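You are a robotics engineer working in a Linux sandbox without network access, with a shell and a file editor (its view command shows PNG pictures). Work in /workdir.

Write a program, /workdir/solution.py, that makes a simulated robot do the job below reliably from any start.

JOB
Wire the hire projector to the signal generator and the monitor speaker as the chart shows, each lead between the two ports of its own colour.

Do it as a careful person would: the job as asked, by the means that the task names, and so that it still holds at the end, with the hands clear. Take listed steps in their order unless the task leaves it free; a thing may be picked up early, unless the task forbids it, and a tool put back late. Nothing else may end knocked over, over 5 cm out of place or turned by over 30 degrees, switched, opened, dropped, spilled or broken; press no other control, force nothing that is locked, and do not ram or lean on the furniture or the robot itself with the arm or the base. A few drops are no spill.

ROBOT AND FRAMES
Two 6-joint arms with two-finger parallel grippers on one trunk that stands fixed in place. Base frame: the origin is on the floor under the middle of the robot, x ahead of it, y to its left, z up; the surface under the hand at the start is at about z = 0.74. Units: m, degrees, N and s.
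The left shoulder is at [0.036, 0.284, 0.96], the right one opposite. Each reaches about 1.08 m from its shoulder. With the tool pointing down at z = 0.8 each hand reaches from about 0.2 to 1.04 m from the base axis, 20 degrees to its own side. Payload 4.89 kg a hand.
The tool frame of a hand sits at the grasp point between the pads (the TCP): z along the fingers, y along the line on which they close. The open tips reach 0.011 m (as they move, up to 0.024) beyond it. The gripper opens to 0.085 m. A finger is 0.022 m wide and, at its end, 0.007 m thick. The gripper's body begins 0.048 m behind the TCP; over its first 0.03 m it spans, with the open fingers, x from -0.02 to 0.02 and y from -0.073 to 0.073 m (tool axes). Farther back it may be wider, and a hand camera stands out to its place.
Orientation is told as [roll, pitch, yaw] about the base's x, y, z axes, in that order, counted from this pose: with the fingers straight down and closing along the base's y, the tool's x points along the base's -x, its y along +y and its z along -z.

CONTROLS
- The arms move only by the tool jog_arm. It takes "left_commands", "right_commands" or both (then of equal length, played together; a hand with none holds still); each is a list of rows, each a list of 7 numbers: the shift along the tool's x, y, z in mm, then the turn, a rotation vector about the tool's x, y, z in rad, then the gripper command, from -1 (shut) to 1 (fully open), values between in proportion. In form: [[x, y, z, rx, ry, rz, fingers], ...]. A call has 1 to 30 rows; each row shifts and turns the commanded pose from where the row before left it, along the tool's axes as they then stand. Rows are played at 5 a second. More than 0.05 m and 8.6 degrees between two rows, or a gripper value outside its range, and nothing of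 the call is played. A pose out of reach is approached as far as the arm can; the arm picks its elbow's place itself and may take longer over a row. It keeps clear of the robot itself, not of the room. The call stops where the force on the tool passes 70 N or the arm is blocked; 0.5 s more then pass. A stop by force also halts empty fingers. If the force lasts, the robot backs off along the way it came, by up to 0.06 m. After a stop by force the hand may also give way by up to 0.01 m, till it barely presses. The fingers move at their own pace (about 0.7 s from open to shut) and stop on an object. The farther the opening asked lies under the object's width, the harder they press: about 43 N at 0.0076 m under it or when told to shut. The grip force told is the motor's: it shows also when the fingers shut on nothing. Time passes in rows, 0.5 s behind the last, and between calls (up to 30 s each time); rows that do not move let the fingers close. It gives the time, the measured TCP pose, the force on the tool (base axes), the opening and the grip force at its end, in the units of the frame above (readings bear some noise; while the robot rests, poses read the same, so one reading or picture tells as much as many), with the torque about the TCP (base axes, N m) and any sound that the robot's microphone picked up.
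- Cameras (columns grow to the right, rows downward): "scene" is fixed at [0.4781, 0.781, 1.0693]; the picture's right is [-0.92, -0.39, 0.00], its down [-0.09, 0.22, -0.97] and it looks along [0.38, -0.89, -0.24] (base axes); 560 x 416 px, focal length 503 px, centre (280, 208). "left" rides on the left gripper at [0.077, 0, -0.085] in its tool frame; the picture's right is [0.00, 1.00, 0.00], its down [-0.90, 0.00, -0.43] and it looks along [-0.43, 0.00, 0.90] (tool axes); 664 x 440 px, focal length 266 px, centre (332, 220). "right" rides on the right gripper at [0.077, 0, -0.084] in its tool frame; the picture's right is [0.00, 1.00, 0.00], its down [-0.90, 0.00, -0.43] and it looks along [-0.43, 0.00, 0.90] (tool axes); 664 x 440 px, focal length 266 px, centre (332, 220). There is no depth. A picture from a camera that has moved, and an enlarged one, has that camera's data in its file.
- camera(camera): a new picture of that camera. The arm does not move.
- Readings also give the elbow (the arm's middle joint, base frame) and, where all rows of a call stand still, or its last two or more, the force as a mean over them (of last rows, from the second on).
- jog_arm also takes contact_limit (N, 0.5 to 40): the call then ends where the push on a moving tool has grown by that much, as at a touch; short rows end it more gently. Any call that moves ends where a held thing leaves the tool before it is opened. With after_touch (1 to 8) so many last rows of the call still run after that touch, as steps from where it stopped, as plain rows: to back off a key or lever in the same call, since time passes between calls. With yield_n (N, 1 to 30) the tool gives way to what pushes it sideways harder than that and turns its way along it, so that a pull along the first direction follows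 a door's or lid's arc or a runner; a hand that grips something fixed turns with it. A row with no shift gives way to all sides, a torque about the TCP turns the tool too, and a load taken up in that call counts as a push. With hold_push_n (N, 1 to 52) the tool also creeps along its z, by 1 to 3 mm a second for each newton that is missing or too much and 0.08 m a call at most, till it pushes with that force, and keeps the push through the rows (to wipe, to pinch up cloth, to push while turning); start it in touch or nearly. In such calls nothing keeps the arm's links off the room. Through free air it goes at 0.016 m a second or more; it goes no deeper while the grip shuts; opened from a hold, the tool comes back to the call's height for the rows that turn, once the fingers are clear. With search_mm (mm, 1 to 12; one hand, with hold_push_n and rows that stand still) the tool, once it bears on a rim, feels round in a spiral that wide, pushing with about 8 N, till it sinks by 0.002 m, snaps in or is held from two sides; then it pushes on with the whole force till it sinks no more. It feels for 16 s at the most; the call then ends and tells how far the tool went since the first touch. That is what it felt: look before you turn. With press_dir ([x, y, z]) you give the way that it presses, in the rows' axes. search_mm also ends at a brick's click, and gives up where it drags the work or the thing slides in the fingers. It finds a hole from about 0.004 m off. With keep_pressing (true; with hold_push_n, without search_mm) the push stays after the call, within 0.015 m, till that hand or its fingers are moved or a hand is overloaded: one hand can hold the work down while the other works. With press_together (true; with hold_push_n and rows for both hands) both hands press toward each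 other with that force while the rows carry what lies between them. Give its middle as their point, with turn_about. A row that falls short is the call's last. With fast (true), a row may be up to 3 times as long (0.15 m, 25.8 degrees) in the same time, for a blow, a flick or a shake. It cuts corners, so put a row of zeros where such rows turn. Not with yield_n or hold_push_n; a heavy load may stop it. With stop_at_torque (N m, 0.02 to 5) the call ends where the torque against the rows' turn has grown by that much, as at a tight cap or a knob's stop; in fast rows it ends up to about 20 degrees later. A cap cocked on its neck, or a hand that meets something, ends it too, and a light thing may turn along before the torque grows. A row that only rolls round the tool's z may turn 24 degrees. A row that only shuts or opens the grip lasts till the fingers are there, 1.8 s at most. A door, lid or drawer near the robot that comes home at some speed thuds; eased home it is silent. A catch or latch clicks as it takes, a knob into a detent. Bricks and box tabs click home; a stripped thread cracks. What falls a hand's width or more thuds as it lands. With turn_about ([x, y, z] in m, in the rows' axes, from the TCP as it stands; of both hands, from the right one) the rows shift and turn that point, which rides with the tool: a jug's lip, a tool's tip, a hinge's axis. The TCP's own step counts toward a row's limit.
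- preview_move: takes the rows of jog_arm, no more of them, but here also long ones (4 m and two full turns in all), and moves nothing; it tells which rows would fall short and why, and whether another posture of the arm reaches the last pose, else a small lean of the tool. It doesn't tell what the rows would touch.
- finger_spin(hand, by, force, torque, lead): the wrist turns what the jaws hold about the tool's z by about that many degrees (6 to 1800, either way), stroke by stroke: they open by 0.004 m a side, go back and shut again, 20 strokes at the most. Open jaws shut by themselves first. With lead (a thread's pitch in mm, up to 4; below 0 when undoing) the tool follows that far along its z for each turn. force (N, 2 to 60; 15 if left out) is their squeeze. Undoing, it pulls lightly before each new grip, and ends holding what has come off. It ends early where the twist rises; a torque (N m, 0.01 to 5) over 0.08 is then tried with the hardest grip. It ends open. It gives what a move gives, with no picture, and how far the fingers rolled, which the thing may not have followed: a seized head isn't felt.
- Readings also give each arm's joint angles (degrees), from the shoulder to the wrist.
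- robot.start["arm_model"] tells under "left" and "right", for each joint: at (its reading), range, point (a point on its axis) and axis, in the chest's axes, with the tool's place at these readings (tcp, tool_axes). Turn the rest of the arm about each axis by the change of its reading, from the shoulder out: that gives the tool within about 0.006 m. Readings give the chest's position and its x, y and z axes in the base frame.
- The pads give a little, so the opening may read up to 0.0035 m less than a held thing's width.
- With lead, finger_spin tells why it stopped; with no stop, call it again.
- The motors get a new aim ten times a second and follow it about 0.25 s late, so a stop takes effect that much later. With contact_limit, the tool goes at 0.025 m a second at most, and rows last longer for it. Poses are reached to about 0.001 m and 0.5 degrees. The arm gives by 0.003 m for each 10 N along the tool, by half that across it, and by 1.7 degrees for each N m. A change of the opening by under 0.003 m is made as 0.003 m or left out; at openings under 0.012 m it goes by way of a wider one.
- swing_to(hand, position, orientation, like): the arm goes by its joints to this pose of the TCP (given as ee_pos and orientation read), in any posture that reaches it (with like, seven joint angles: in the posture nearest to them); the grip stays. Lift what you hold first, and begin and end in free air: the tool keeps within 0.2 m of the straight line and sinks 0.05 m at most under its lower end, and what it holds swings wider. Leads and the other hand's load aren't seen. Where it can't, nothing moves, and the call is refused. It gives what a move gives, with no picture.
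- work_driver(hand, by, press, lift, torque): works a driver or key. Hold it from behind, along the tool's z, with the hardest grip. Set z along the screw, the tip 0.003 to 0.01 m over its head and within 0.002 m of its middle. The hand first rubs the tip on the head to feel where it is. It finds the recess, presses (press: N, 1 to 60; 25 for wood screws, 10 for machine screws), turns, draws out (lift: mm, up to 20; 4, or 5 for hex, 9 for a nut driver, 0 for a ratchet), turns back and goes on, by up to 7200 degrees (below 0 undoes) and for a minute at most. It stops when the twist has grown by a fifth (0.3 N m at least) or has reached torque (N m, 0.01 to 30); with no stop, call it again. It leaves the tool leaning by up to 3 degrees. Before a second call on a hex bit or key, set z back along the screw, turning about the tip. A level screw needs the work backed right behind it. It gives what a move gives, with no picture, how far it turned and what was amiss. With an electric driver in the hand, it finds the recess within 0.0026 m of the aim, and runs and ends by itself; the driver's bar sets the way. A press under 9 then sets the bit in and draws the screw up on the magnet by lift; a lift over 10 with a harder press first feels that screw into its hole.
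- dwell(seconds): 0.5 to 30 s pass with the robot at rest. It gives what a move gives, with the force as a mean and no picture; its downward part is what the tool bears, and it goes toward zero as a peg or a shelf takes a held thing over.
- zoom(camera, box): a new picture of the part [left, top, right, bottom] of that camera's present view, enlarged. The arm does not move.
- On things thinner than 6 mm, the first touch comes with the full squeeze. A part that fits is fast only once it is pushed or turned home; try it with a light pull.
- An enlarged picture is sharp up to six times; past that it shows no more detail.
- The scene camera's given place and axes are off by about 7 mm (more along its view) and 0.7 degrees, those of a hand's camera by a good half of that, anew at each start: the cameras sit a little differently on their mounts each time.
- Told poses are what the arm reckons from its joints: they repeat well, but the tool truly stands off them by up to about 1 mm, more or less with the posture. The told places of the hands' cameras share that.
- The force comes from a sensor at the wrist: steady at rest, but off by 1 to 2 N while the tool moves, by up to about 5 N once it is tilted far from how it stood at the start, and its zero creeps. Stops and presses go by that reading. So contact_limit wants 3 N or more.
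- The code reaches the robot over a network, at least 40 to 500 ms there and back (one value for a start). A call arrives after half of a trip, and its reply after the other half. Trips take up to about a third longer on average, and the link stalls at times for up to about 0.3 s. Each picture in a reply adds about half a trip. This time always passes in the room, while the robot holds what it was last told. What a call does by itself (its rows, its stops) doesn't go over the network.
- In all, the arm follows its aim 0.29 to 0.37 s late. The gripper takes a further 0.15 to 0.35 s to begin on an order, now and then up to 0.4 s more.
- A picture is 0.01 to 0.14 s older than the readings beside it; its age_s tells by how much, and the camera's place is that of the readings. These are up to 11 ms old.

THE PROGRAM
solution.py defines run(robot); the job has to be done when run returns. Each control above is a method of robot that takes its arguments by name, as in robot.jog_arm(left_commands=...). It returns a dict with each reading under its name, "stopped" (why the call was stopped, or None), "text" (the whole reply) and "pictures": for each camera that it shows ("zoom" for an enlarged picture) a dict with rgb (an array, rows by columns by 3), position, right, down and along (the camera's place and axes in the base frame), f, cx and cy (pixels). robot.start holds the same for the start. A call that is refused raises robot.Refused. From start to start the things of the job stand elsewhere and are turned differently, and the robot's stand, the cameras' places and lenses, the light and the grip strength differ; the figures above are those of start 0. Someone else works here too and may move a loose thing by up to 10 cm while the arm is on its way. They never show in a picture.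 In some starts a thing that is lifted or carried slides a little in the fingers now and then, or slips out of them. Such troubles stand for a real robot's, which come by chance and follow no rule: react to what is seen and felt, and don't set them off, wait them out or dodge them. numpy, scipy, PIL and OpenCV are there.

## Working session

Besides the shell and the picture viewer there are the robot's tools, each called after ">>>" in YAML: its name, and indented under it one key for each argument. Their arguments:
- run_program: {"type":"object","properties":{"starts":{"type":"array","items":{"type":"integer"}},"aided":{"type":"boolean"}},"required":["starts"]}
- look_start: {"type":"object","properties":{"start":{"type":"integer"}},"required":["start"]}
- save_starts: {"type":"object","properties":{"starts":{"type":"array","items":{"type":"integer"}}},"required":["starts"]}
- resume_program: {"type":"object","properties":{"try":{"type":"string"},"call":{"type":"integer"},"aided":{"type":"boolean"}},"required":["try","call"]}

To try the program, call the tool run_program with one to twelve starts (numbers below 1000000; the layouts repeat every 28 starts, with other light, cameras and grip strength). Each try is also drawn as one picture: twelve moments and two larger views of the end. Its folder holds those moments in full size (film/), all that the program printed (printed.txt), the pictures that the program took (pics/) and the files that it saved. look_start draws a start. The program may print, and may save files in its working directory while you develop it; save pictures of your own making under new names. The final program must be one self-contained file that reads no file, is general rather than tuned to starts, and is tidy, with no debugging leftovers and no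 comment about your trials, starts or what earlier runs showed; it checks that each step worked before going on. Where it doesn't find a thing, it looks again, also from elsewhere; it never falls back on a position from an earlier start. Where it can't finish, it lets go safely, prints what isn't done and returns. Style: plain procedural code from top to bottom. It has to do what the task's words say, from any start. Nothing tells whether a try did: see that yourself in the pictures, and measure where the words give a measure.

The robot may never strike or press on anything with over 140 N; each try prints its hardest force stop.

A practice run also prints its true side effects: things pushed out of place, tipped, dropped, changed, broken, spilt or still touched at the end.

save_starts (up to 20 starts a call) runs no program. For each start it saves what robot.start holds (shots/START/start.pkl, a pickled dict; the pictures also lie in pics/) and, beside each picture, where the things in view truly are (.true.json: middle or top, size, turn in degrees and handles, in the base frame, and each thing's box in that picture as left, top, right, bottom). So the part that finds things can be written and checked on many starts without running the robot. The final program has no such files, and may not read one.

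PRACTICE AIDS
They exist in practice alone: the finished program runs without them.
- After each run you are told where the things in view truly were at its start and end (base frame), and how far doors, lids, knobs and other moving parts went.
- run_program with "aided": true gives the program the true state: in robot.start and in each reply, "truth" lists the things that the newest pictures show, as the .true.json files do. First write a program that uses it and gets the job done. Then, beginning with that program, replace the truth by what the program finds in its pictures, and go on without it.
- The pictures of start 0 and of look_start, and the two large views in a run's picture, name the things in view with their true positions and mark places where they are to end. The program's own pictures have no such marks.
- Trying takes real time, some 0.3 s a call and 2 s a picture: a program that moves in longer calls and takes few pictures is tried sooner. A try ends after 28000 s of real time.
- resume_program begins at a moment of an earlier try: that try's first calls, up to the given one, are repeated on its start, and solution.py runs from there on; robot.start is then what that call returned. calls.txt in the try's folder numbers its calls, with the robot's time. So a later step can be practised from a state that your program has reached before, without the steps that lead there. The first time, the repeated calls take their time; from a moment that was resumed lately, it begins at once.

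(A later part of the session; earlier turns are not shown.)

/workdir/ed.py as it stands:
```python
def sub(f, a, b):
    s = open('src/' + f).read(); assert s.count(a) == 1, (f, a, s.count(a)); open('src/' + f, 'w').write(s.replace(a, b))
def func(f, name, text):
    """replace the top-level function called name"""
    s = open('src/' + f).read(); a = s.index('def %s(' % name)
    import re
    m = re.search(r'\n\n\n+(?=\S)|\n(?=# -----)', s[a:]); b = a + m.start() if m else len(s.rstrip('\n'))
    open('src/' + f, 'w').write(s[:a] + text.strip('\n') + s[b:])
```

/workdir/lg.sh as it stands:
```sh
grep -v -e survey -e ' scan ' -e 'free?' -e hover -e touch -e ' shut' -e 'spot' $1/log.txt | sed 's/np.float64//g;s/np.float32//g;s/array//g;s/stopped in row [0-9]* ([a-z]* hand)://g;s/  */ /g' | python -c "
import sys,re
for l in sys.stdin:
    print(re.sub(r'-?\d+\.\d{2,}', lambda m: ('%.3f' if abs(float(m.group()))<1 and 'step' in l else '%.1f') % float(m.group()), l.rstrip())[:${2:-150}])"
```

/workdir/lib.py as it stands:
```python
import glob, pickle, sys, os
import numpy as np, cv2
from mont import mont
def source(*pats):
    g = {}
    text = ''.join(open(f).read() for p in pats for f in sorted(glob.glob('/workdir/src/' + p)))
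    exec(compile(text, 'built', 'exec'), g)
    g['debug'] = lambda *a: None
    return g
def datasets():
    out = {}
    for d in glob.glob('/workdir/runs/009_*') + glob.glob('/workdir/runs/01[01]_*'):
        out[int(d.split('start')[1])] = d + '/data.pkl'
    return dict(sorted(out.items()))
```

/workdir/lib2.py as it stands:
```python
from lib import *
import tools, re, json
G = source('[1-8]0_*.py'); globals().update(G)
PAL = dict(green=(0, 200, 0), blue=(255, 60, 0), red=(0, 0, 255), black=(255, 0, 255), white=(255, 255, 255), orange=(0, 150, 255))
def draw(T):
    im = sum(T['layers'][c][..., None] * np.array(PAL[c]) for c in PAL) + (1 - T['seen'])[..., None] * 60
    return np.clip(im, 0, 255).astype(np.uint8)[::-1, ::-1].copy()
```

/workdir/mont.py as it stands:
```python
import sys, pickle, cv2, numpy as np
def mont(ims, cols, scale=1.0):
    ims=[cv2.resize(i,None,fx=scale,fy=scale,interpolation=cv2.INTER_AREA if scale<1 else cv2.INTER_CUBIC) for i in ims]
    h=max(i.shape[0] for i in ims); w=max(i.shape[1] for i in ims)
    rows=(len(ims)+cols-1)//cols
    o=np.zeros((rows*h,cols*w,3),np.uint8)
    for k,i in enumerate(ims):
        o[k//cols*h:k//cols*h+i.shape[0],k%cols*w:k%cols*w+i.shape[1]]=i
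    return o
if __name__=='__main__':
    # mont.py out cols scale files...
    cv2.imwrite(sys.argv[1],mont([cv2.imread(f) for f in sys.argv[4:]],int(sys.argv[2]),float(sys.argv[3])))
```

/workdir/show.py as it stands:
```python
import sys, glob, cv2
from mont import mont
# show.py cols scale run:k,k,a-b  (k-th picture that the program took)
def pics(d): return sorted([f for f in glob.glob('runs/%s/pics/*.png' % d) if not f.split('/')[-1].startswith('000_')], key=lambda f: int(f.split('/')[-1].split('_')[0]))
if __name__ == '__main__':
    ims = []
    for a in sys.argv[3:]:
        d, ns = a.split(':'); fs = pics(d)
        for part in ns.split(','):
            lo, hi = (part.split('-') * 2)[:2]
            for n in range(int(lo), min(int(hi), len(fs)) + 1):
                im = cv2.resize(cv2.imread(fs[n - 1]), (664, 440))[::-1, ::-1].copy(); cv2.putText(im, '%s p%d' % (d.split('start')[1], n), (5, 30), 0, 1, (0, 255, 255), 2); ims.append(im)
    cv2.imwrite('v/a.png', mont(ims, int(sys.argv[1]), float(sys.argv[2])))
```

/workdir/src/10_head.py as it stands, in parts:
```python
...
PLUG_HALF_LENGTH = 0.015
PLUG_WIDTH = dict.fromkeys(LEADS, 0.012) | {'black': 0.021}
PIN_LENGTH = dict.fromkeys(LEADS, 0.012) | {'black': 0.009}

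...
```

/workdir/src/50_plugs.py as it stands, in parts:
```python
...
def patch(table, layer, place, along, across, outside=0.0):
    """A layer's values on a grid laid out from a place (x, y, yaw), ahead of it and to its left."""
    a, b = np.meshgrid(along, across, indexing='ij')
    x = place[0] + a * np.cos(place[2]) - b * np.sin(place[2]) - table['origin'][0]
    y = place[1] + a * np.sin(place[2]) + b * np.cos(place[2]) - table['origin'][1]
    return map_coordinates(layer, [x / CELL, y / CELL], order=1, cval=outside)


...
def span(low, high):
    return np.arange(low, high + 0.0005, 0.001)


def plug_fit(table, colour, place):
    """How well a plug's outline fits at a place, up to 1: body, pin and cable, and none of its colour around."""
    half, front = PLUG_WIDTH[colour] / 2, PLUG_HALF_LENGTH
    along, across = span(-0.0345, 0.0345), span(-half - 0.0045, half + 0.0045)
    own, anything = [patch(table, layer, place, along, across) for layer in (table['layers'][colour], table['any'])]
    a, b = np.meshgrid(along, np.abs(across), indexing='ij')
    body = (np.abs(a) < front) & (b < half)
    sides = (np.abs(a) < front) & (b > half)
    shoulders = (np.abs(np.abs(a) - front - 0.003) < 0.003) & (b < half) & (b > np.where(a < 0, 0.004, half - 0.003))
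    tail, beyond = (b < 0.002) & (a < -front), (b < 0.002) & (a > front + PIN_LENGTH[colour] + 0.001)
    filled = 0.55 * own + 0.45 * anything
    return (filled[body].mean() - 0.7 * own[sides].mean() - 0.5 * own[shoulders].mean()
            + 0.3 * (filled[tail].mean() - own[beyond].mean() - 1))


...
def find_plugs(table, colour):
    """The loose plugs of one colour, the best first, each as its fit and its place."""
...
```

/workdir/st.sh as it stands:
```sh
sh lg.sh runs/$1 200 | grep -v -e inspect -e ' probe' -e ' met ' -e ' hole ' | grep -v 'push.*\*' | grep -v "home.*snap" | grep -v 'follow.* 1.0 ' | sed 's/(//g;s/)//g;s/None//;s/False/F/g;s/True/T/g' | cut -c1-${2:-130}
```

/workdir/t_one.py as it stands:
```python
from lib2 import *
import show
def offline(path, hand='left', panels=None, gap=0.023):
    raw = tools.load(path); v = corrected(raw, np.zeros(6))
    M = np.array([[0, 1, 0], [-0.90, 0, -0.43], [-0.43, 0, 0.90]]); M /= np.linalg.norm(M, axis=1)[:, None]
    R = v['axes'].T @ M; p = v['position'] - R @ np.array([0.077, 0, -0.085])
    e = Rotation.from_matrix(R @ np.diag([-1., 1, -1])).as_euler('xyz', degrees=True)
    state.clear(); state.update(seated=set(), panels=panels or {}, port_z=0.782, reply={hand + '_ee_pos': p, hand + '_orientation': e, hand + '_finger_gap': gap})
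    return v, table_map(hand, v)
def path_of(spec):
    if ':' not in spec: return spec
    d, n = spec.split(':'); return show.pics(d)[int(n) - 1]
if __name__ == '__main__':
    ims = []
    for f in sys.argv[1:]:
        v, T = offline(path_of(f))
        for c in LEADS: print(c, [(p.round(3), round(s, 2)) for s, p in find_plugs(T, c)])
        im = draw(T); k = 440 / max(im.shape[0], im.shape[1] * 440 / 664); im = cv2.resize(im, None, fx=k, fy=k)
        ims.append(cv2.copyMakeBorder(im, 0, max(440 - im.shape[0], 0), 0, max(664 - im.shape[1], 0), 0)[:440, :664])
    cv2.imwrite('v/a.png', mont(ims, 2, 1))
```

View /workdir/v/a.png

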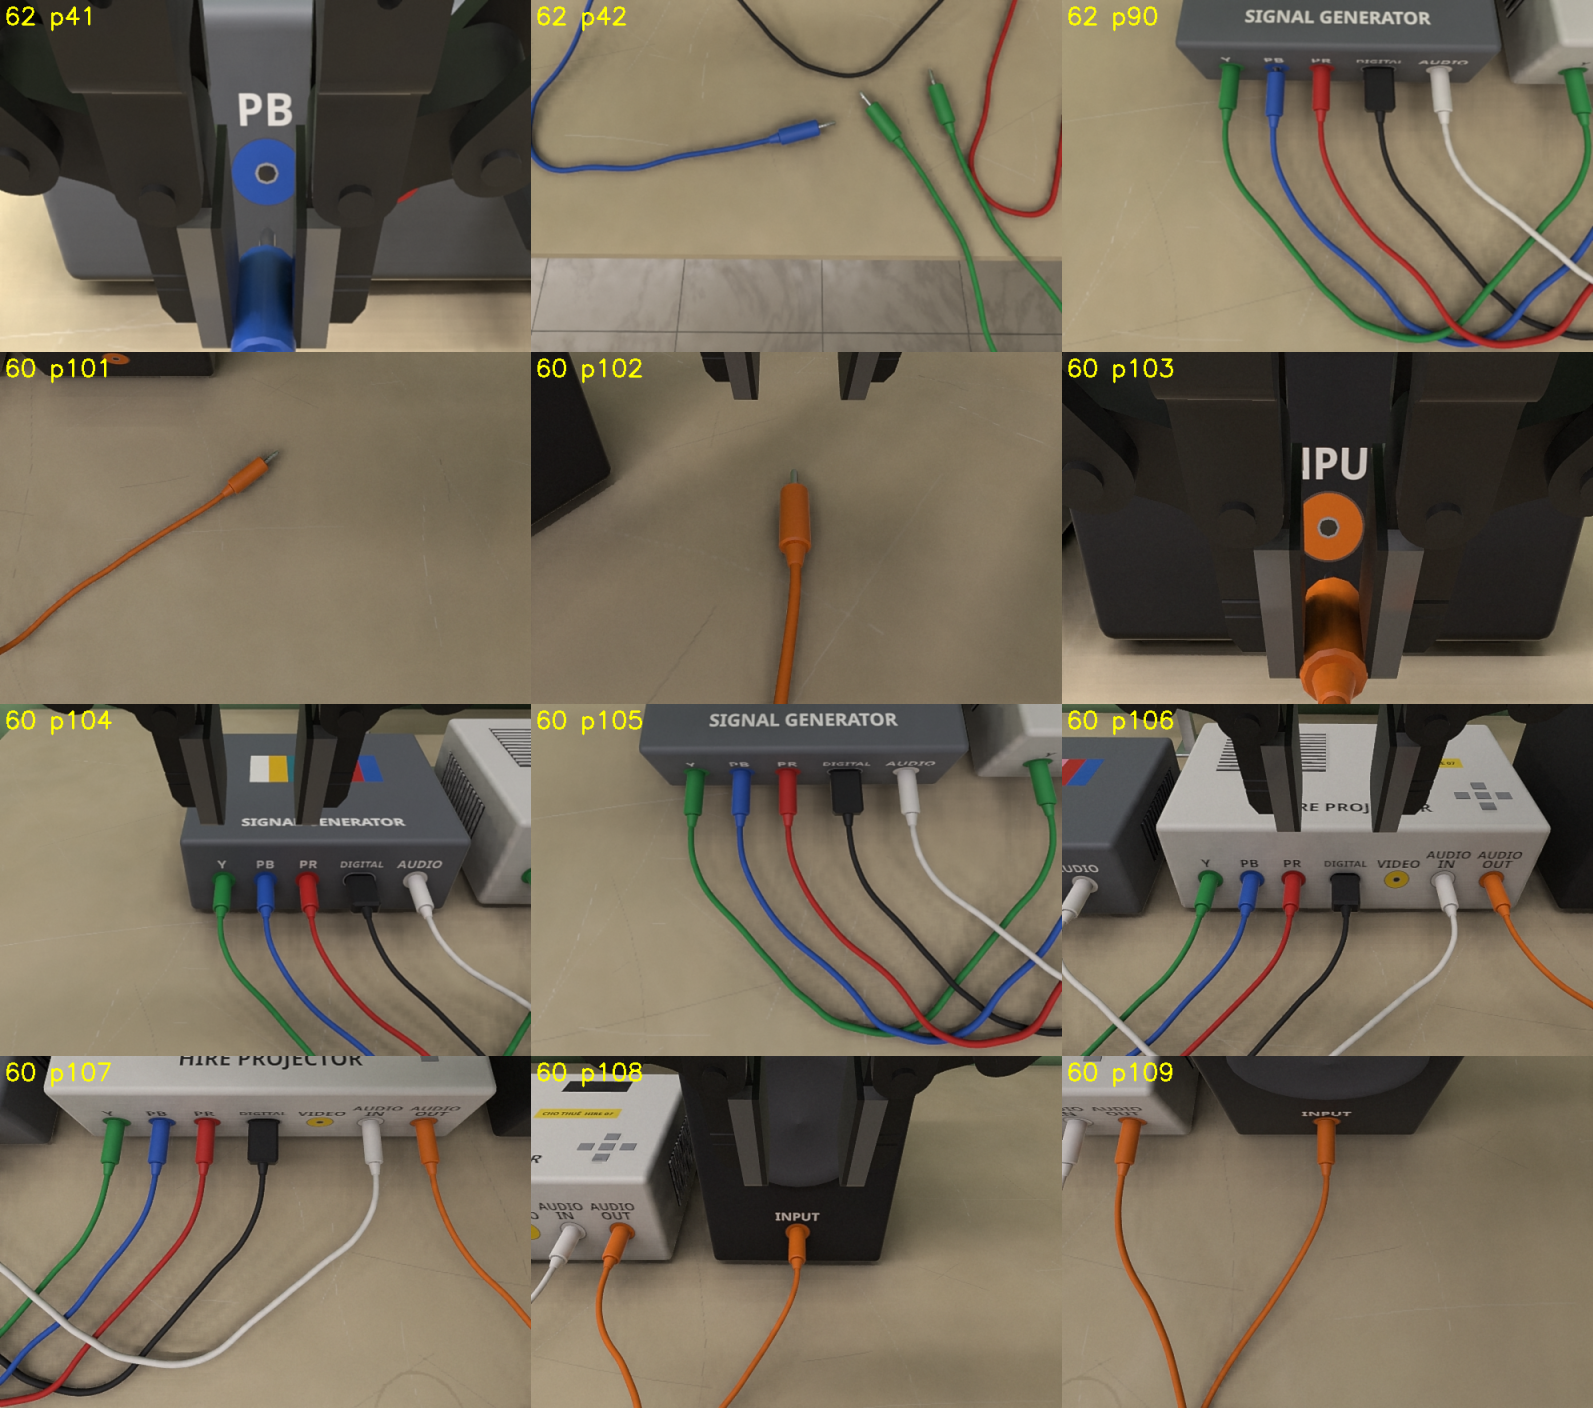

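```bash
cd /workdir; grep -H -B2 ' pull ' runs/0{19,20,24,25}*/log.txt | cut -c6-250; echo; grep -H -A2 ' behind ' runs/0{20,24,25}*/log.txt | grep -e behind -e push | cut -c6-210 | head -70
```

```text
025_start62/log.txt-[271 p41] STOP stopped in row 1 (left hand): the held thing left the tool; the commanded pose is now the measured one
025_start62/log.txt-[272 p41]    push 0.0^0.0:2,-0,-0 0.3^0.1:7,0,0 0.8^0.3:11,1,2 1.0^0.4:16,-0,1 1.8^0.3:21,1,1 [-2.8  1.2  1. ]
025_start62/log.txt:[280 p41]    pull True [-9.4098 -0.0138  0.    ] [-9.4097  0.2966  1.    ] [-0.3  0.8  1.7]

020_start30/log.txt:[733 p80]    behind [-29.5696  -0.3008  -1.6   ] 7.5
020_start30/log.txt-[741 p80]    push 0.0^0.0:1,1,0 0.4^-0.1:7,0,0 0.7^0.0:12,-1,1 1.0^0.1:16,0,1 1.6^0.2:21,-1,2 2.9^0.3:25,-1,3 6.8^0.5:18,-0,0* [-21.1  -0.1   1.9]
020_start33/log.txt:[647 p72]    behind [-28.3454  -0.2     -2.    ] 7.3
020_start33/log.txt-[653 p72]    push 0.0^0.0:1,0,-0 0.3^0.1:6,0,0 0.4^0.3:11,-0,1 0.7^0.1:17,0,2 1.6^0.2:22,-1,1 2.2^0.2:25,-1,2 5.9^1.0:20,-1,3* [-25.6  -2.2   3.5]
020_start33/log.txt:[802 p81]    behind [-26.4824  -0.3     -2.2   ] 8.8
020_start33/log.txt-[809 p81]    push 0.0^0.0:-0,1,1 0.2^-0.1:5,0,1 0.3^0.0:8,1,1 0.6^0.1:15,-1,2 0.8^0.1:23,-0,2 1.0^0.1:28,-2,2 4.8^0.5:23,-1,2* [-28.3  -0.9   2.4]
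020_start35/log.txt:[572 p60]    behind [-28.281    0.1998  -1.2   ] 7.4
020_start35/log.txt-[579 p60]    push 0.0^0.0:1,0,0 0.3^0.1:5,-1,1 0.7^-0.1:12,-1,2 0.8^-0.2:15,0,2 1.3^0.1:20,-1,2 2.1^0.1:25,-2,2 5.7^0.4:19,-0,2* [-23.7  -1.3   1.7]
020_start35/log.txt:[674 p66]    behind [-27.2721   0.3024  -1.1   ] 8.2
020_start35/log.txt-[681 p66]    push 0.0^0.0:1,-0,0 0.3^0.2:6,-1,1 0.5^-0.2:12,1,2 0.7^-0.2:18,1,2 0.8^-0.2:20,-0,3 4.8^0.9:15,-0,1* [-20.8  -0.1   1.7]
020_start37/log.txt:[1000 p103]    behind [-28.7846  -0.3     -1.3   ] 7.6
020_start37/log.txt-[1008 p103]    push 0.0^0.0:1,0,1 0.5^0.7:7,-1,1 0.8^0.4:10,0,1 0.9^0.7:16,-0,2 1.4^0.6:21,-0,2 2.2^0.5:26,-1,3 6.0^1.5:21,-1,2* [-26.1  -1.    3.2]
020_start48/log.txt:[351 p49]    behind [-29.0756   1.3507  -1.9   ] 7.2
020_start48/log.txt-[357 p49]    push 0.0^0.0:1,-1,1 0.4^-0.1:7,-0,2 0.7^0.1:13,-0,1 0.8^0.1:17,1,2 1.1^-0.1:23,2,3 5.2^0.5:19,0,0* [-25.2   1.7   1. ]
024_start56/log.txt:[176 p30]    behind [-28.8189  -0.6938  -2.5   ] 9.7
024_start56/log.txt-[184 p30]    push 0.0^0.0:1,0,-1 0.2^0.1:5,-0,1 0.5^-0.1:9,-0,-0 1.1^-0.5:17,2,-0 1.5^-1.4:21,2,-0 1.6^-2.1:25,3,-0 4.7^-1.8:22,-0,1 5.0^-1.7:27,1,0 6.4^-0.6:31,3,0* [-35.4   1.2   1.2]
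024_start66/log.txt:[167 p33]    behind [-26.4085   0.1031  -1.6   ] 7.2
024_start66/log.txt-[173 p33]    push 0.0^0.0:1,-0,1 0.3^0.1:6,0,2 0.5^0.1:9,-0,2 0.7^0.0:15,0,1 2.1^0.4:18,-0,1 2.9^0.6:20,-0,1 5.1^0.5:22,-1,2* [-24.9  -0.6   0.8]
024_start67/log.txt:[272 p41]    behind [-24.8543  -0.8073  -0.6   ] 8
024_start67/log.txt-[278 p41]    push 0.0^0.0:2,-1,0 0.2^0.0:7,-1,0 0.4^-0.1:11,-0,1 0.5^-0.3:17,1,3 1.0^-0.2:22,-0,1 5.0^0.4:15,-1,1* [-22.3  -0.2   2. ]
024_start67/log.txt:[725 p77]    behind [-26.3049   0.0016  -2.5   ] 8.4
024_start67/log.txt-[730 p77]    push 0.0^0.0:1,0,1 0.4^0.3:5,0,0 0.7^0.3:9,-1,2 1.0^0.4:16,-1,2 1.3^0.5:21,-1,2 4.7^0.8:16,0,1* [-22.   -1.1   2. ]
024_start68/log.txt:[237 p33]    behind [-10.4552  -0.8021  -0.9   ] 10.1
024_start68/log.txt:[429 p57]    behind [-28.3522   0.1985  -2.4   ] 9.7
024_start68/log.txt-[436 p57]    push 0.0^0.0:1,-0,-0 0.1^0.2:4,-0,0 0.5^0.2:10,-0,0 0.8^-1.0:14,-1,-0 1.4^-2.4:20,-1,-2 1.8^-3.9:24,-1,-2 3.1^-4.1:25,-1,-2 6.1^-3.0:23,-0,-0* [-30.2  -1.8   0.6]
025_start58/log.txt:[383 p53]    behind [-30.5632  -0.4675  -2.1   ] 8.8
025_start58/log.txt-[390 p53]    push 0.0^0.0:0,0,0 0.2^0.5:7,0,1 0.5^0.4:12,0,0 0.7^0.2:15,-0,1 1.0^0.0:22,0,2 2.5^0.3:24,1,2 6.3^1.4:19,-0,2* [-25.8   0.6   2.9]
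025_start60/log.txt:[172 p34]    behind [-32.7705  -0.3053  -1.7   ] 7.6
025_start60/log.txt-[180 p34]    push 0.0^0.0:1,0,-0 0.2^0.1:5,-0,0 0.5^0.2:10,-1,1 0.7^0.1:18,2,2 1.9^0.2:19,-0,1 2.6^0.4:21,1,1 2.7^0.5:27,2,3 6.6^0.4:23,1,2* [-29.7   1.6   2. ]
025_start60/log.txt:[392 p51]    behind [-32.9021  -0.1118  -1.9   ] 8
025_start60/log.txt-[397 p51]    push 0.0^0.0:1,-0,1 0.2^-0.1:4,0,1 0.9^-0.4:12,0,2 1.7^0.1:14,0,1 5.2^0.4:9,-0,1* [-12.8   0.5   1. ]
025_start61/log.txt:[368 p52]    behind [-26.6223   0.189   -2.6   ] 8.1
025_start61/log.txt-[374 p52]    push 0.0^0.0:2,-1,-0 0.4^-0.1:8,0,1 0.3^0.1:13,-0,1 0.5^0.1:18,1,2 0.7^0.0:23,0,3 5.2^0.7:15,-0,0* [-22.5   0.2   1.4]
025_start61/log.txt:[637 p84]    behind [-28.737    0.2195  -1.8   ] 8.1
025_start61/log.txt-[644 p84]    push 0.0^0.0:-0,-1,-0 0.4^-0.3:6,-0,-0 0.8^-0.3:10,0,-0 1.8^-0.3:15,1,0 2.2^-0.3:19,1,1 3.1^-0.3:22,0,2 6.9^0.0:19,1,1* [-23.6   0.6   2.2]
025_start62/log.txt:[266 p41]    behind [-33.4097  -0.0034  -1.8   ] 8.7
025_start62/log.txt-[272 p41]    push 0.0^0.0:2,-0,-0 0.3^0.1:7,0,0 0.8^0.3:11,1,2 1.0^0.4:16,-0,1 1.8^0.3:21,1,1 [-2.8  1.2  1. ]
025_start74/log.txt:[107 p22]    behind [-30.3822  -0.1983  -2.2   ] 7.6
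025_start74/log.txt-[114 p22]    push 0.0^0.0:1,0,0 0.1^0.0:5,-1,1 0.4^0.1:12,-0,1 0.6^0.0:16,1,1 0.8^0.0:22,1,2 1.8^-0.1:25,0,2 5.6^1.0:19,-0,1* [-24.3   0.7   1.8]
025_start74/log.txt:[605 p67]    behind [-34.1766  -1.0024  -3.4   ] 7.6
025_start74/log.txt-[611 p67]    push 0.0^0.0:0,0,1 1.4^1.2:3,0,1 1.8^1.1:8,1,1 3.3^1.5:9,0,1 3.7^1.4:14,2,3 6.3^2.0:12,0,1 8.2^2.5:12,0,0* [-12.4   0.3   0.3]
025_start74/log.txt:[943 p90]    behind [-30.5289   0.6003  -2.4   ] 8
025_start74/log.txt-[950 p90]    push 0.0^0.0:1,0,0 0.3^0.1:6,1,1 0.5^0.2:12,-0,1 0.7^0.4:16,1,2 0.8^0.4:22,0,2 4.0^0.5:18,-0,-1* [-22.3  -0.3   1.7]
025_start81/log.txt:[915 p145]    behind [-27.2965   0.2996  -1.6   ] 8
025_start81/log.txt-[925 p145]    push 0.0^0.0:2,-1,0 0.3^0.1:7,0,1 0.3^0.3:12,-1,2 0.5^0.4:18,1,1 0.9^0.3:24,1,2 1.3^0.3:28,2,3 5.4^1.4:20,1,2* [-26.9   0.4   2.9]
025_start87/log.txt:[838 p96]    behind [-26.3216  -0.1994  -3.3   ] 8
025_start87/log.txt-[844 p96]    push 0.0^0.0:0,-0,0 0.5^0.6:5,-0,1 0.7^0.5:10,-1,0 1.1^0.2:18,-1,1 3.5^-0.1:16,-0,2 5.2^0.5:16,-2,2* [-21.   -1.5   1.4]
```

```bash
cd /workdir; python show.py 3 0.8 025_start81:28,31,32,34,55,77,83,85,102,105,107,124
```

```text
(no output)
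```

View /workdir/v/a.png

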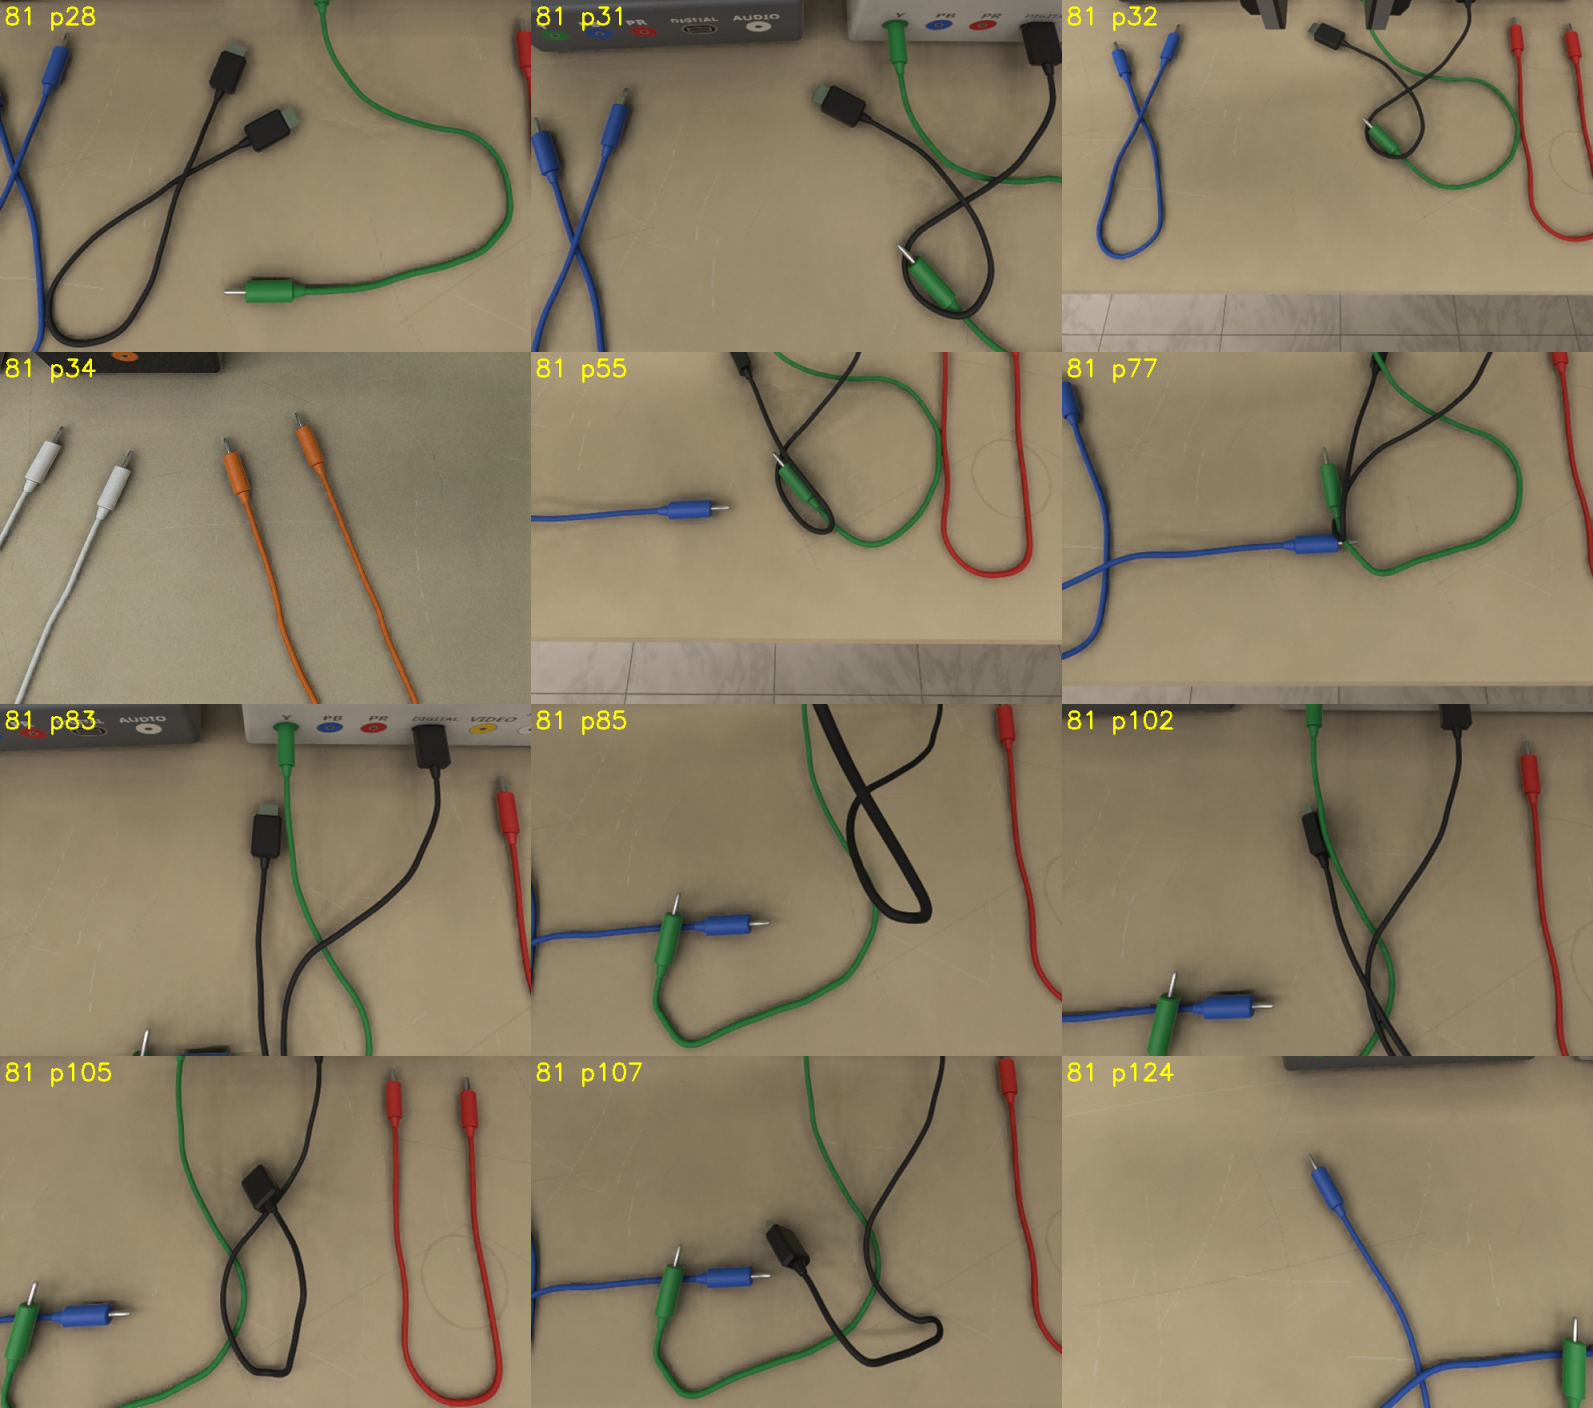

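```bash
cd /workdir; ls -d runs/*start25 runs/*start53; sh st.sh 019_start53 140 | head -30; tail -2 runs/019_start53/printed.txt; grep -e 'scan' runs/025_start81/log.txt | cut -c1-150 | head -24; python show.py 3 0.8 025_start81:21,29,110,111,129,130,167,186,364
```

```text
runs/005_start25
runs/008_start25
runs/011_start53
runs/018_start53
runs/019_start53
[69 p21] step green black 0 [0.781, 0.133, 0.218], 'generator', F 'left', 0.012, 0.008, F
[95 p25] step green black 0 [0.794, 0.074, 0.222 ], 'projector', T 'left', 0.012, 0.008, F
[122 p27] push 0.0^0.0:2,-2,1 0.9^0.2:6,1,2 2.6^-0.1:4,-1,2 3.9^0.2:7,0,1 5.3^0.4:12,-0,1 6.3^0.1:15,1,1 7.0^1.1:18,0,2 8.6^2.3:21,0,4 [-20.
[127 p27] home green projector left set [-0.3 0.1 3.2 ] [ -0.1 -15.2 0.2]
[129 p27] at [-44.4 -0.4 -0.7 ]
[130 p27] at [-44.5 -0.7 -1.9 ]
[132 p27] at [-44.5 -0.6 -1.9 ]
[135 p27] behind [-27.4 -0.2 -2.7 ] 9.3
[148 p28] step black  0 [ 0.764, 0.196, -1.1], 'projector', T 'left', 0.021, 0.008, F
[186 p32] step black  0 [0.791 , 0.176, 1.2], 'generator', T 'left', 0.004, 0.040, F
[219 p35] step black  0 [0.698, 0.178, 1.9], 'generator', T 'left', 0.021, 0.008, F
[258 p38] step blue  0 [ 0.814, 0.361, -0.132], 'projector', F 'left', 0.012, 0.008, F
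[287 p43] step blue  0 [0.756 , 0.391, 0.348], 'generator', T 'left', 0.012, 0.008, F
[320 p46] step blue  0 [ 0.683, 0.239, -2.0], 'projector', T 'left', 0.012, 0.008, F
[359 p49] step green  0 [0.660, 0.188, 1.7], 'generator', T 'left', 0.012, 0.008, F
[398 p52] step red  0 [ 0.827, -0.013 , -0.138], 'generator', F 'left', 0.004, 0.040, F
[434 p55] step red  0 [ 0.816, -0.070, -0.315 ], 'projector', T 'left', 0.012, 0.008, F
[462 p57] push 0.0^0.0:3,-1,1 0.9^-0.1:7,0,0 3.6^0.1:6,-1,2 4.4^-0.6:9,0,2 5.0^-0.7:11,0,1 6.0^0.4:16,-0,2 6.7^0.9:20,0,2 7.6^1.3:22,0,3 [-2
[467 p57] home red projector left set [-0.9 0.1 2.4 ] [ 0.1 -15. 0.4]
[470 p57] at [-43.7 0.3 -2.1 ]
[471 p57] at [-43.7 -0.0 -1.6 ]
[472 p57] at [-44.7 -0.3 -1.3 ]
[475 p57] behind [-27.6 -0.4 -1.2 ] 8.1
[489 p58] step red  0 [0.657, 0.155, 1.4], 'generator', T 'left', 0.012, 0.008, F
[531 p61] step white  0 [ 0.808, -0.147, -0.319], 'generator', F 'right', 0.012, 0.008, F
[559 p65] step white  0 [ 0.790, -0.204, -0.307], 'projector', T 'right', 0.012, 0.008, F
[601 p68] step white  0 [0.672, 0.031, 1.4], 'generator', T 'left', 0.012, 0.008, F
[643 p71] step orange  0 [ 0.800, -0.295, 0.358], 'projector', F 'right', 0.012, 0.008, F
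[670 p75] step orange  0 [ 0.821, -0.349, 0.001], 'speaker', T 'right', 0.012, 0.011, F
[703 p78] step orange  0 [ 0.674, -0.146, 1.3], 'projector', T 'right', 0.012, 0.008, F
All six leads are plugged in at both ends.
[62 p20] scan 4 ['black', 'blue', 'green', 'red', 'white', 'orange'] {'black': [[0.83, 0.81, 0.23, -0.39], [0.79, 0.76, 0.2, -1.08]], 'blue': [[0.91, 
[283 p49] scan 15 ['black'] {'black': [[0.46, 0.79, 0.16, 0.46]]}
[442 p76] scan 15 ['black', 'blue', 'green', 'red', 'white', 'orange'] {'black': [], 'blue': [[0.9, 0.78, 0.39, 0.5], [0.88, 0.67, 0.19, -1.53]], 'gre
[498 p82] scan 3 ['black'] {'black': [[0.78, 0.81, 0.17, -0.08]]}
[595 p101] scan 15 ['black'] {'black': [[0.49, 0.78, 0.15, 0.21]]}
[733 p123] scan 15 ['black'] {'black': []}
[842 p142] scan 15 ['black'] {'black': []}
[997 p161] scan 15 ['black'] {'black': []}
[1112 p180] scan 15 ['black'] {'black': []}
[1216 p200] scan 15 ['black'] {'black': []}
[1330 p219] scan 15 ['black'] {'black': []}
[1447 p238] scan 15 ['black'] {'black': []}
[1554 p258] scan 15 ['black'] {'black': []}
[1663 p281] scan 15 ['black', 'white', 'orange'] {'black': [], 'white': [[0.91, 0.79, -0.2, -0.25], [0.89, 0.67, 0.01, 0.93]], 'orange': [[0.9, 0.8, -
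[1772 p300] scan 15 ['black'] {'black': []}
[1888 p319] scan 15 ['black'] {'black': []}
[1985 p339] scan 15 ['black'] {'black': []}
[2096 p358] scan 15 ['black'] {'black': []}
```

View /workdir/v/a.png

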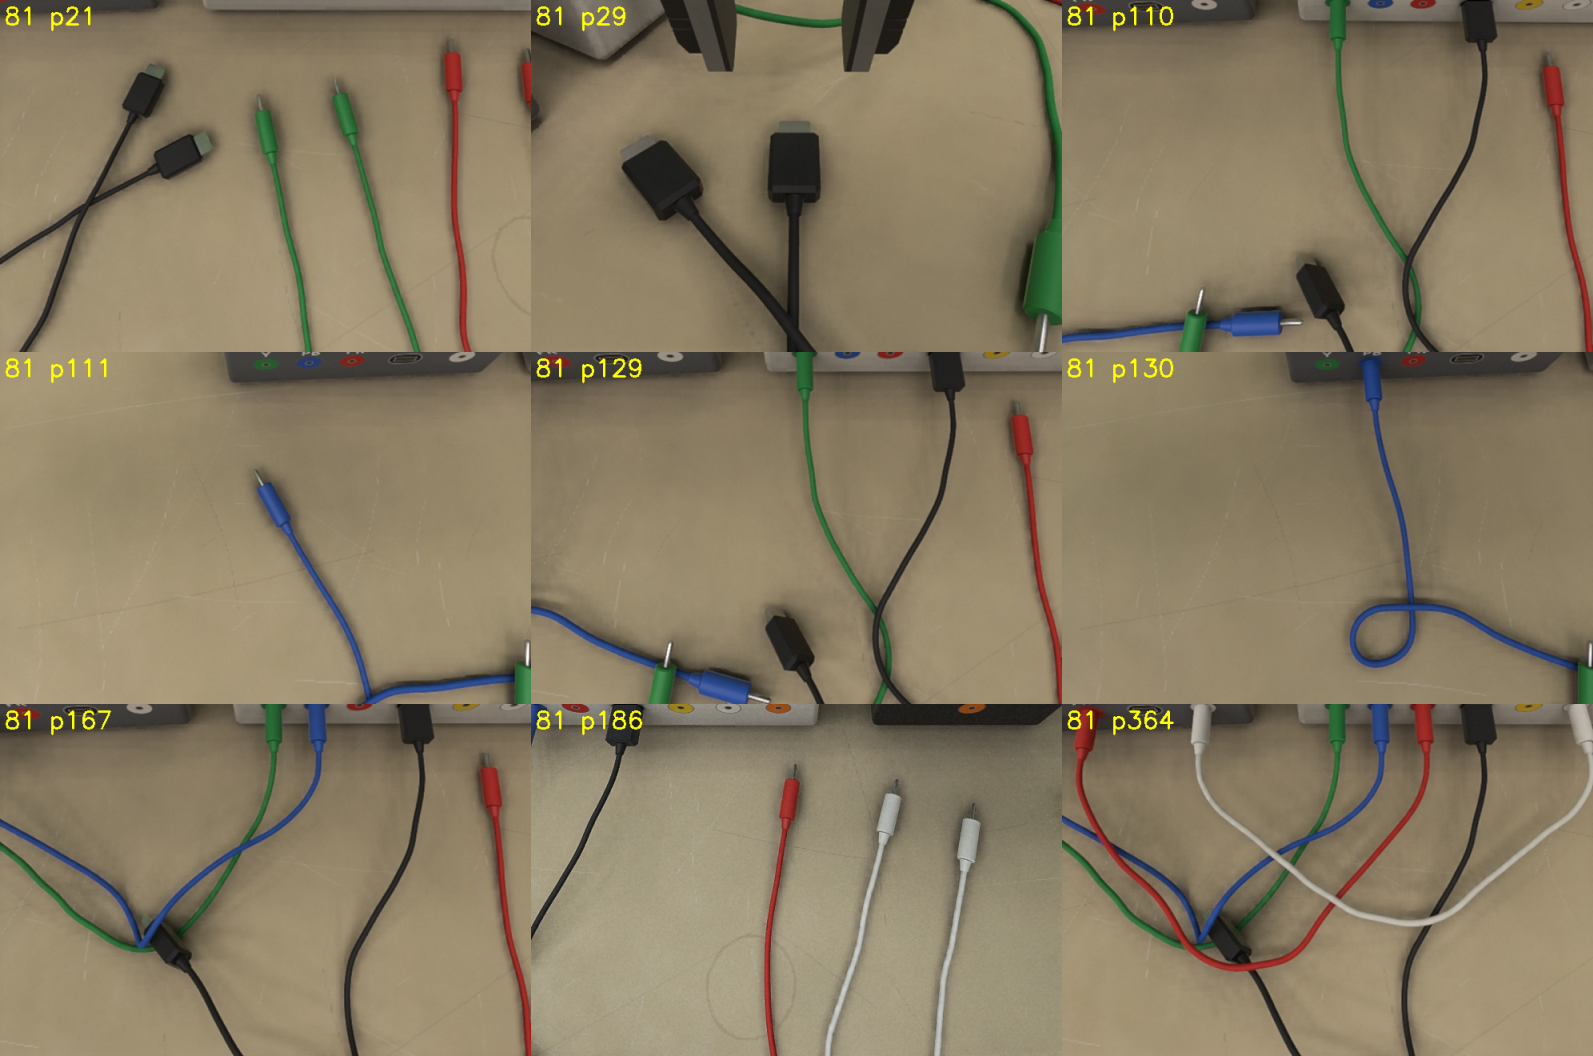

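```bash
cd /workdir; grep -l 'pop' runs/0[12]*/log.txt | tr '\n' ' '; echo; cp -r src src_v5; cat > e1.py <<'EOF'
from ed import *
sub('10_head.py', "PIN_LENGTH = dict", "EDGE_WIDTH = 0.012  # of the flat black plug, which a twist in its cable can stand on edge\nPIN_LENGTH = dict")
func('50_plugs.py', 'plug_fit', '''
def outline_fit(table, colour, place, half):
    """How well a plug's outline fits at a place, up to 1: body, pin and cable, and none of its colour around."""
    front = PLUG_HALF_LENGTH
    along, across = span(-0.0345, 0.0345), span(-half - 0.0045, half + 0.0045)
    own, anything = [patch(table, layer, place, along, across) for layer in (table['layers'][colour], table['any'])]
    a, b = np.meshgrid(along, np.abs(across), indexing='ij')
    body = (np.abs(a) < front) & (b < half)
    sides = (np.abs(a) < front) & (b > half)
    shoulders = (np.abs(np.abs(a) - front - 0.003) < 0.003) & (b < half) & (b > np.where(a < 0, 0.004, half - 0.003))
    tail, beyond = (b < 0.002) & (a < -front), (b < 0.002) & (a > front + PIN_LENGTH[colour] + 0.001)
    filled = 0.55 * own + 0.45 * anything
    return (filled[body].mean() - 0.7 * own[sides].mean() - 0.5 * own[shoulders].mean()
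            + 0.3 * (filled[tail].mean() - own[beyond].mean() - 1))


def plug_fit(table, colour, place):
    fit = outline_fit(table, colour, place, PLUG_WIDTH[colour] / 2)
    if colour == 'black':
        return max(fit, outline_fit(table, colour, place, EDGE_WIDTH / 2 + 0.0015))
    return fit
''')
EOF
python e1.py; cat > t_edge.py <<'EOF'
from t_one import *
for k in (28, 31, 49, 55, 77, 83, 102, 105, 107, 110, 129, 148, 167, 364):
    v, T = offline(path_of('025_start81:%d' % k), panels={'generator': np.array([0.88, 0.40, 0]), 'projector': np.array([0.883, 0.154, 0])})
    print(k, [(p.round(3).tolist(), round(s, 2), round(outline_fit(T, 'black', p, 0.0105), 2)) for s, p in find_plugs(T, 'black')])
EOF
python t_edge.py | sed 's/np.float[0-9]*//g'; cat t_find.py | head -40
```

```text
runs/013_start43/log.txt runs/013_start44/log.txt runs/014_start44/log.txt runs/018_start31/log.txt runs/018_start40/log.txt runs/019_start42/log.txt 
28 [([0.764, 0.199, -1.087], (0.82), (0.82)), ([0.81, 0.231, -0.359], (0.77), (0.77))]
31 [([0.828, 0.195, 1.035], (0.82), (0.82))]
49 []
55 []
77 []
83 [([0.809, 0.172, -0.094], (0.8), (0.8))]
102 [([0.781, 0.156, 0.248], (0.66), (0.48))]
105 [([0.753, 0.096, 0.567], (0.6), (0.6))]
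107 [([0.693, 0.172, 0.654], (0.54), (0.36))]
110 [([0.69, 0.173, 0.615], (0.57), (0.39))]
129 [([0.69, 0.173, 0.619], (0.56), (0.38))]
148 [([0.69, 0.173, 0.616], (0.57), (0.38))]
167 [([0.722, 0.236, 0.797], (0.51), (0.41))]
364 [([0.723, 0.234, 0.764], (0.5), (0.34))]
from lib import *
import time
from t_col import truth
G = source('[1-5]0_*.py'); globals().update(G)
def setup(D, h, v):
    state.clear(); state.update(left=D['left'], right=D['right'], seated=set(), panels={**D['right']['panels'], **D['left']['panels'], 'speaker': D['right']['panels']['speaker']}, port_z=D[h]['port_z'])
    R = tool_axes(0, 0); p = v['position'] - R @ D[h]['lens']['position']
    state['reply'] = {h + '_ee_pos': p, h + '_orientation': [0, 0, 0], h + '_finger_gap': 0.085}
PAL = dict(green=(0, 200, 0), blue=(255, 60, 0), red=(0, 0, 255), black=(255, 0, 255), white=(255, 255, 255), orange=(0, 150, 255))
def draw(T):
    im = sum(T['layers'][c][..., None] * np.array(PAL[c]) for c in PAL) + (1 - T['seen'])[..., None] * 60
    return np.clip(im, 0, 255).astype(np.uint8)[::-1, ::-1].copy()
if __name__ == '__main__':
    good, bad, miss, ims = [], [], [], []
    t0 = time.time(); n = 0
    for s, f in datasets().items():
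        D = pickle.load(open(f, 'rb')); tr = truth(s)
        for i, (h, k, v) in enumerate(D['views']):
            if k != int(sys.argv[1]): continue
            setup(D, h, v); T = table_map(h, v); n += 1
            if s in (32, 42, 54) and i // 2 in (1, 3): ims.append(draw(T))
            for c in LEADS:
                ps = [p for _, p in find_plugs(T, c)]; used = set()
                for p in ps:
                    sc = plug_fit(T, c, p)
                    if c == 'orange': good.append((s, c, sc, 0, 0, 0)); continue
                    m = [(j, t) for j, t in enumerate(tr) if t[0] == c and np.linalg.norm(t[1][:2] - p[:2]) < 0.008]
                    if m:
                        j, t = m[0]; used.add(j); e = heading(t[2]); d = np.r_[p[:2], 0.746] - t[1]
                        good.append((s, c, sc, d @ e * 1000 + 1, d @ np.cross(UP, e) * 1000, (np.degrees(p[2] - t[2]) + 180) % 360 - 180))
                    else: bad.append((s, i, c, round(sc, 2), p.round(3)))
                for j, t in enumerate(tr):
                    if t[0] == c and j not in used and patch(T, T['seen'], np.r_[t[1][:2], t[2]], span(-0.03, 0.03), span(-0.015, 0.015)).min() > 0.5: miss.append((s, i, c, t[1]))
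    print('time/view', (time.time() - t0) / n)
    for c in LEADS:
        A = np.array([g[2:] for g in good if g[1] == c]); print(c, len(A), np.percentile(A, [0, 5, 50, 95, 100], axis=0).T.round(1 + 1).tolist())
    print('bad', len(bad), sorted(bad, key=lambda b: -b[3])[:12]); print('miss', miss[:10])
    print('low', [(g[0], g[1], round(g[2], 2)) for g in sorted(good, key=lambda g: g[2])[:15]])
    cv2.imwrite('v/a.png', mont(ims, 2, 1.6 if sys.argv[1] == '2' else 1))
```

```bash
cd /workdir; python t_one.py 025_start81:55 025_start81:102 025_start81:107 025_start81:167 >/dev/null; cp v/a.png v/b.png; python t_find.py 2 | sed 's/np.float[0-9]*//g' | cut -c1-900
```

```text
time/view 0.8147985032626561
black 114 [[0.6, 0.75, 0.82, 0.86, 0.88], [-1.28, -0.24, 1.04, 3.13, 3.8], [-3.13, -2.17, 0.17, 2.73, 3.48], [-3.37, -2.93, -0.72, 1.49, 177.01]]
blue 69 [[0.7, 0.76, 0.88, 0.91, 0.92], [-3.18, -2.65, -1.2, 0.72, 0.83], [-1.64, -1.1, -0.12, 1.92, 2.33], [-1.05, -0.52, 0.11, 1.1, 1.9]]
green 119 [[0.55, 0.77, 0.86, 0.89, 0.91], [-2.86, -2.61, -1.27, 0.65, 1.52], [-2.38, -1.54, -0.16, 1.34, 2.04], [-2.67, -0.47, 0.11, 0.74, 1.74]]
red 133 [[0.67, 0.77, 0.85, 0.9, 0.91], [-3.52, -2.46, -1.06, 0.2, 1.45], [-2.53, -1.47, -0.01, 1.26, 1.83], [-1.42, -0.93, 0.05, 0.7, 1.15]]
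white 116 [[0.63, 0.71, 0.85, 0.89, 0.91], [-2.87, -2.41, -1.08, 0.63, 1.98], [-1.96, -1.24, 0.29, 1.79, 2.47], [-1.62, -0.96, 0.22, 1.85, 2.12]]
orange 101 [[0.52, 0.69, 0.86, 0.91, 0.92], [0.0, 0.0, 0.0, 0.0, 0.0], [0.0, 0.0, 0.0, 0.0, 0.0], [0.0, 0.0, 0.0, 0.0, 0.0]]
bad 1 [(54, 3, 'green', (0.56), array([ 0.749,  0.072, -3.21 ]))]
miss []
low [(47, 'orange', (0.52)), (32, 'green', (0.55)), (54, 'black', (0.6)), (34, 'white', (0.63)), (35, 'black', (0.63)), (33, 'orange', (0.65)), (42, 'orange', (0.66)), (42, 'red', (0.67)), (46, 'white', (0.67)), (42, 'orange', (0.68)), (33, 'orange', (0.68)), (37, 'white', (0.68)), (33, 'orange', (0.69)), (33, 'black', (0.69)), (53, 'orange', (0.69))]
```

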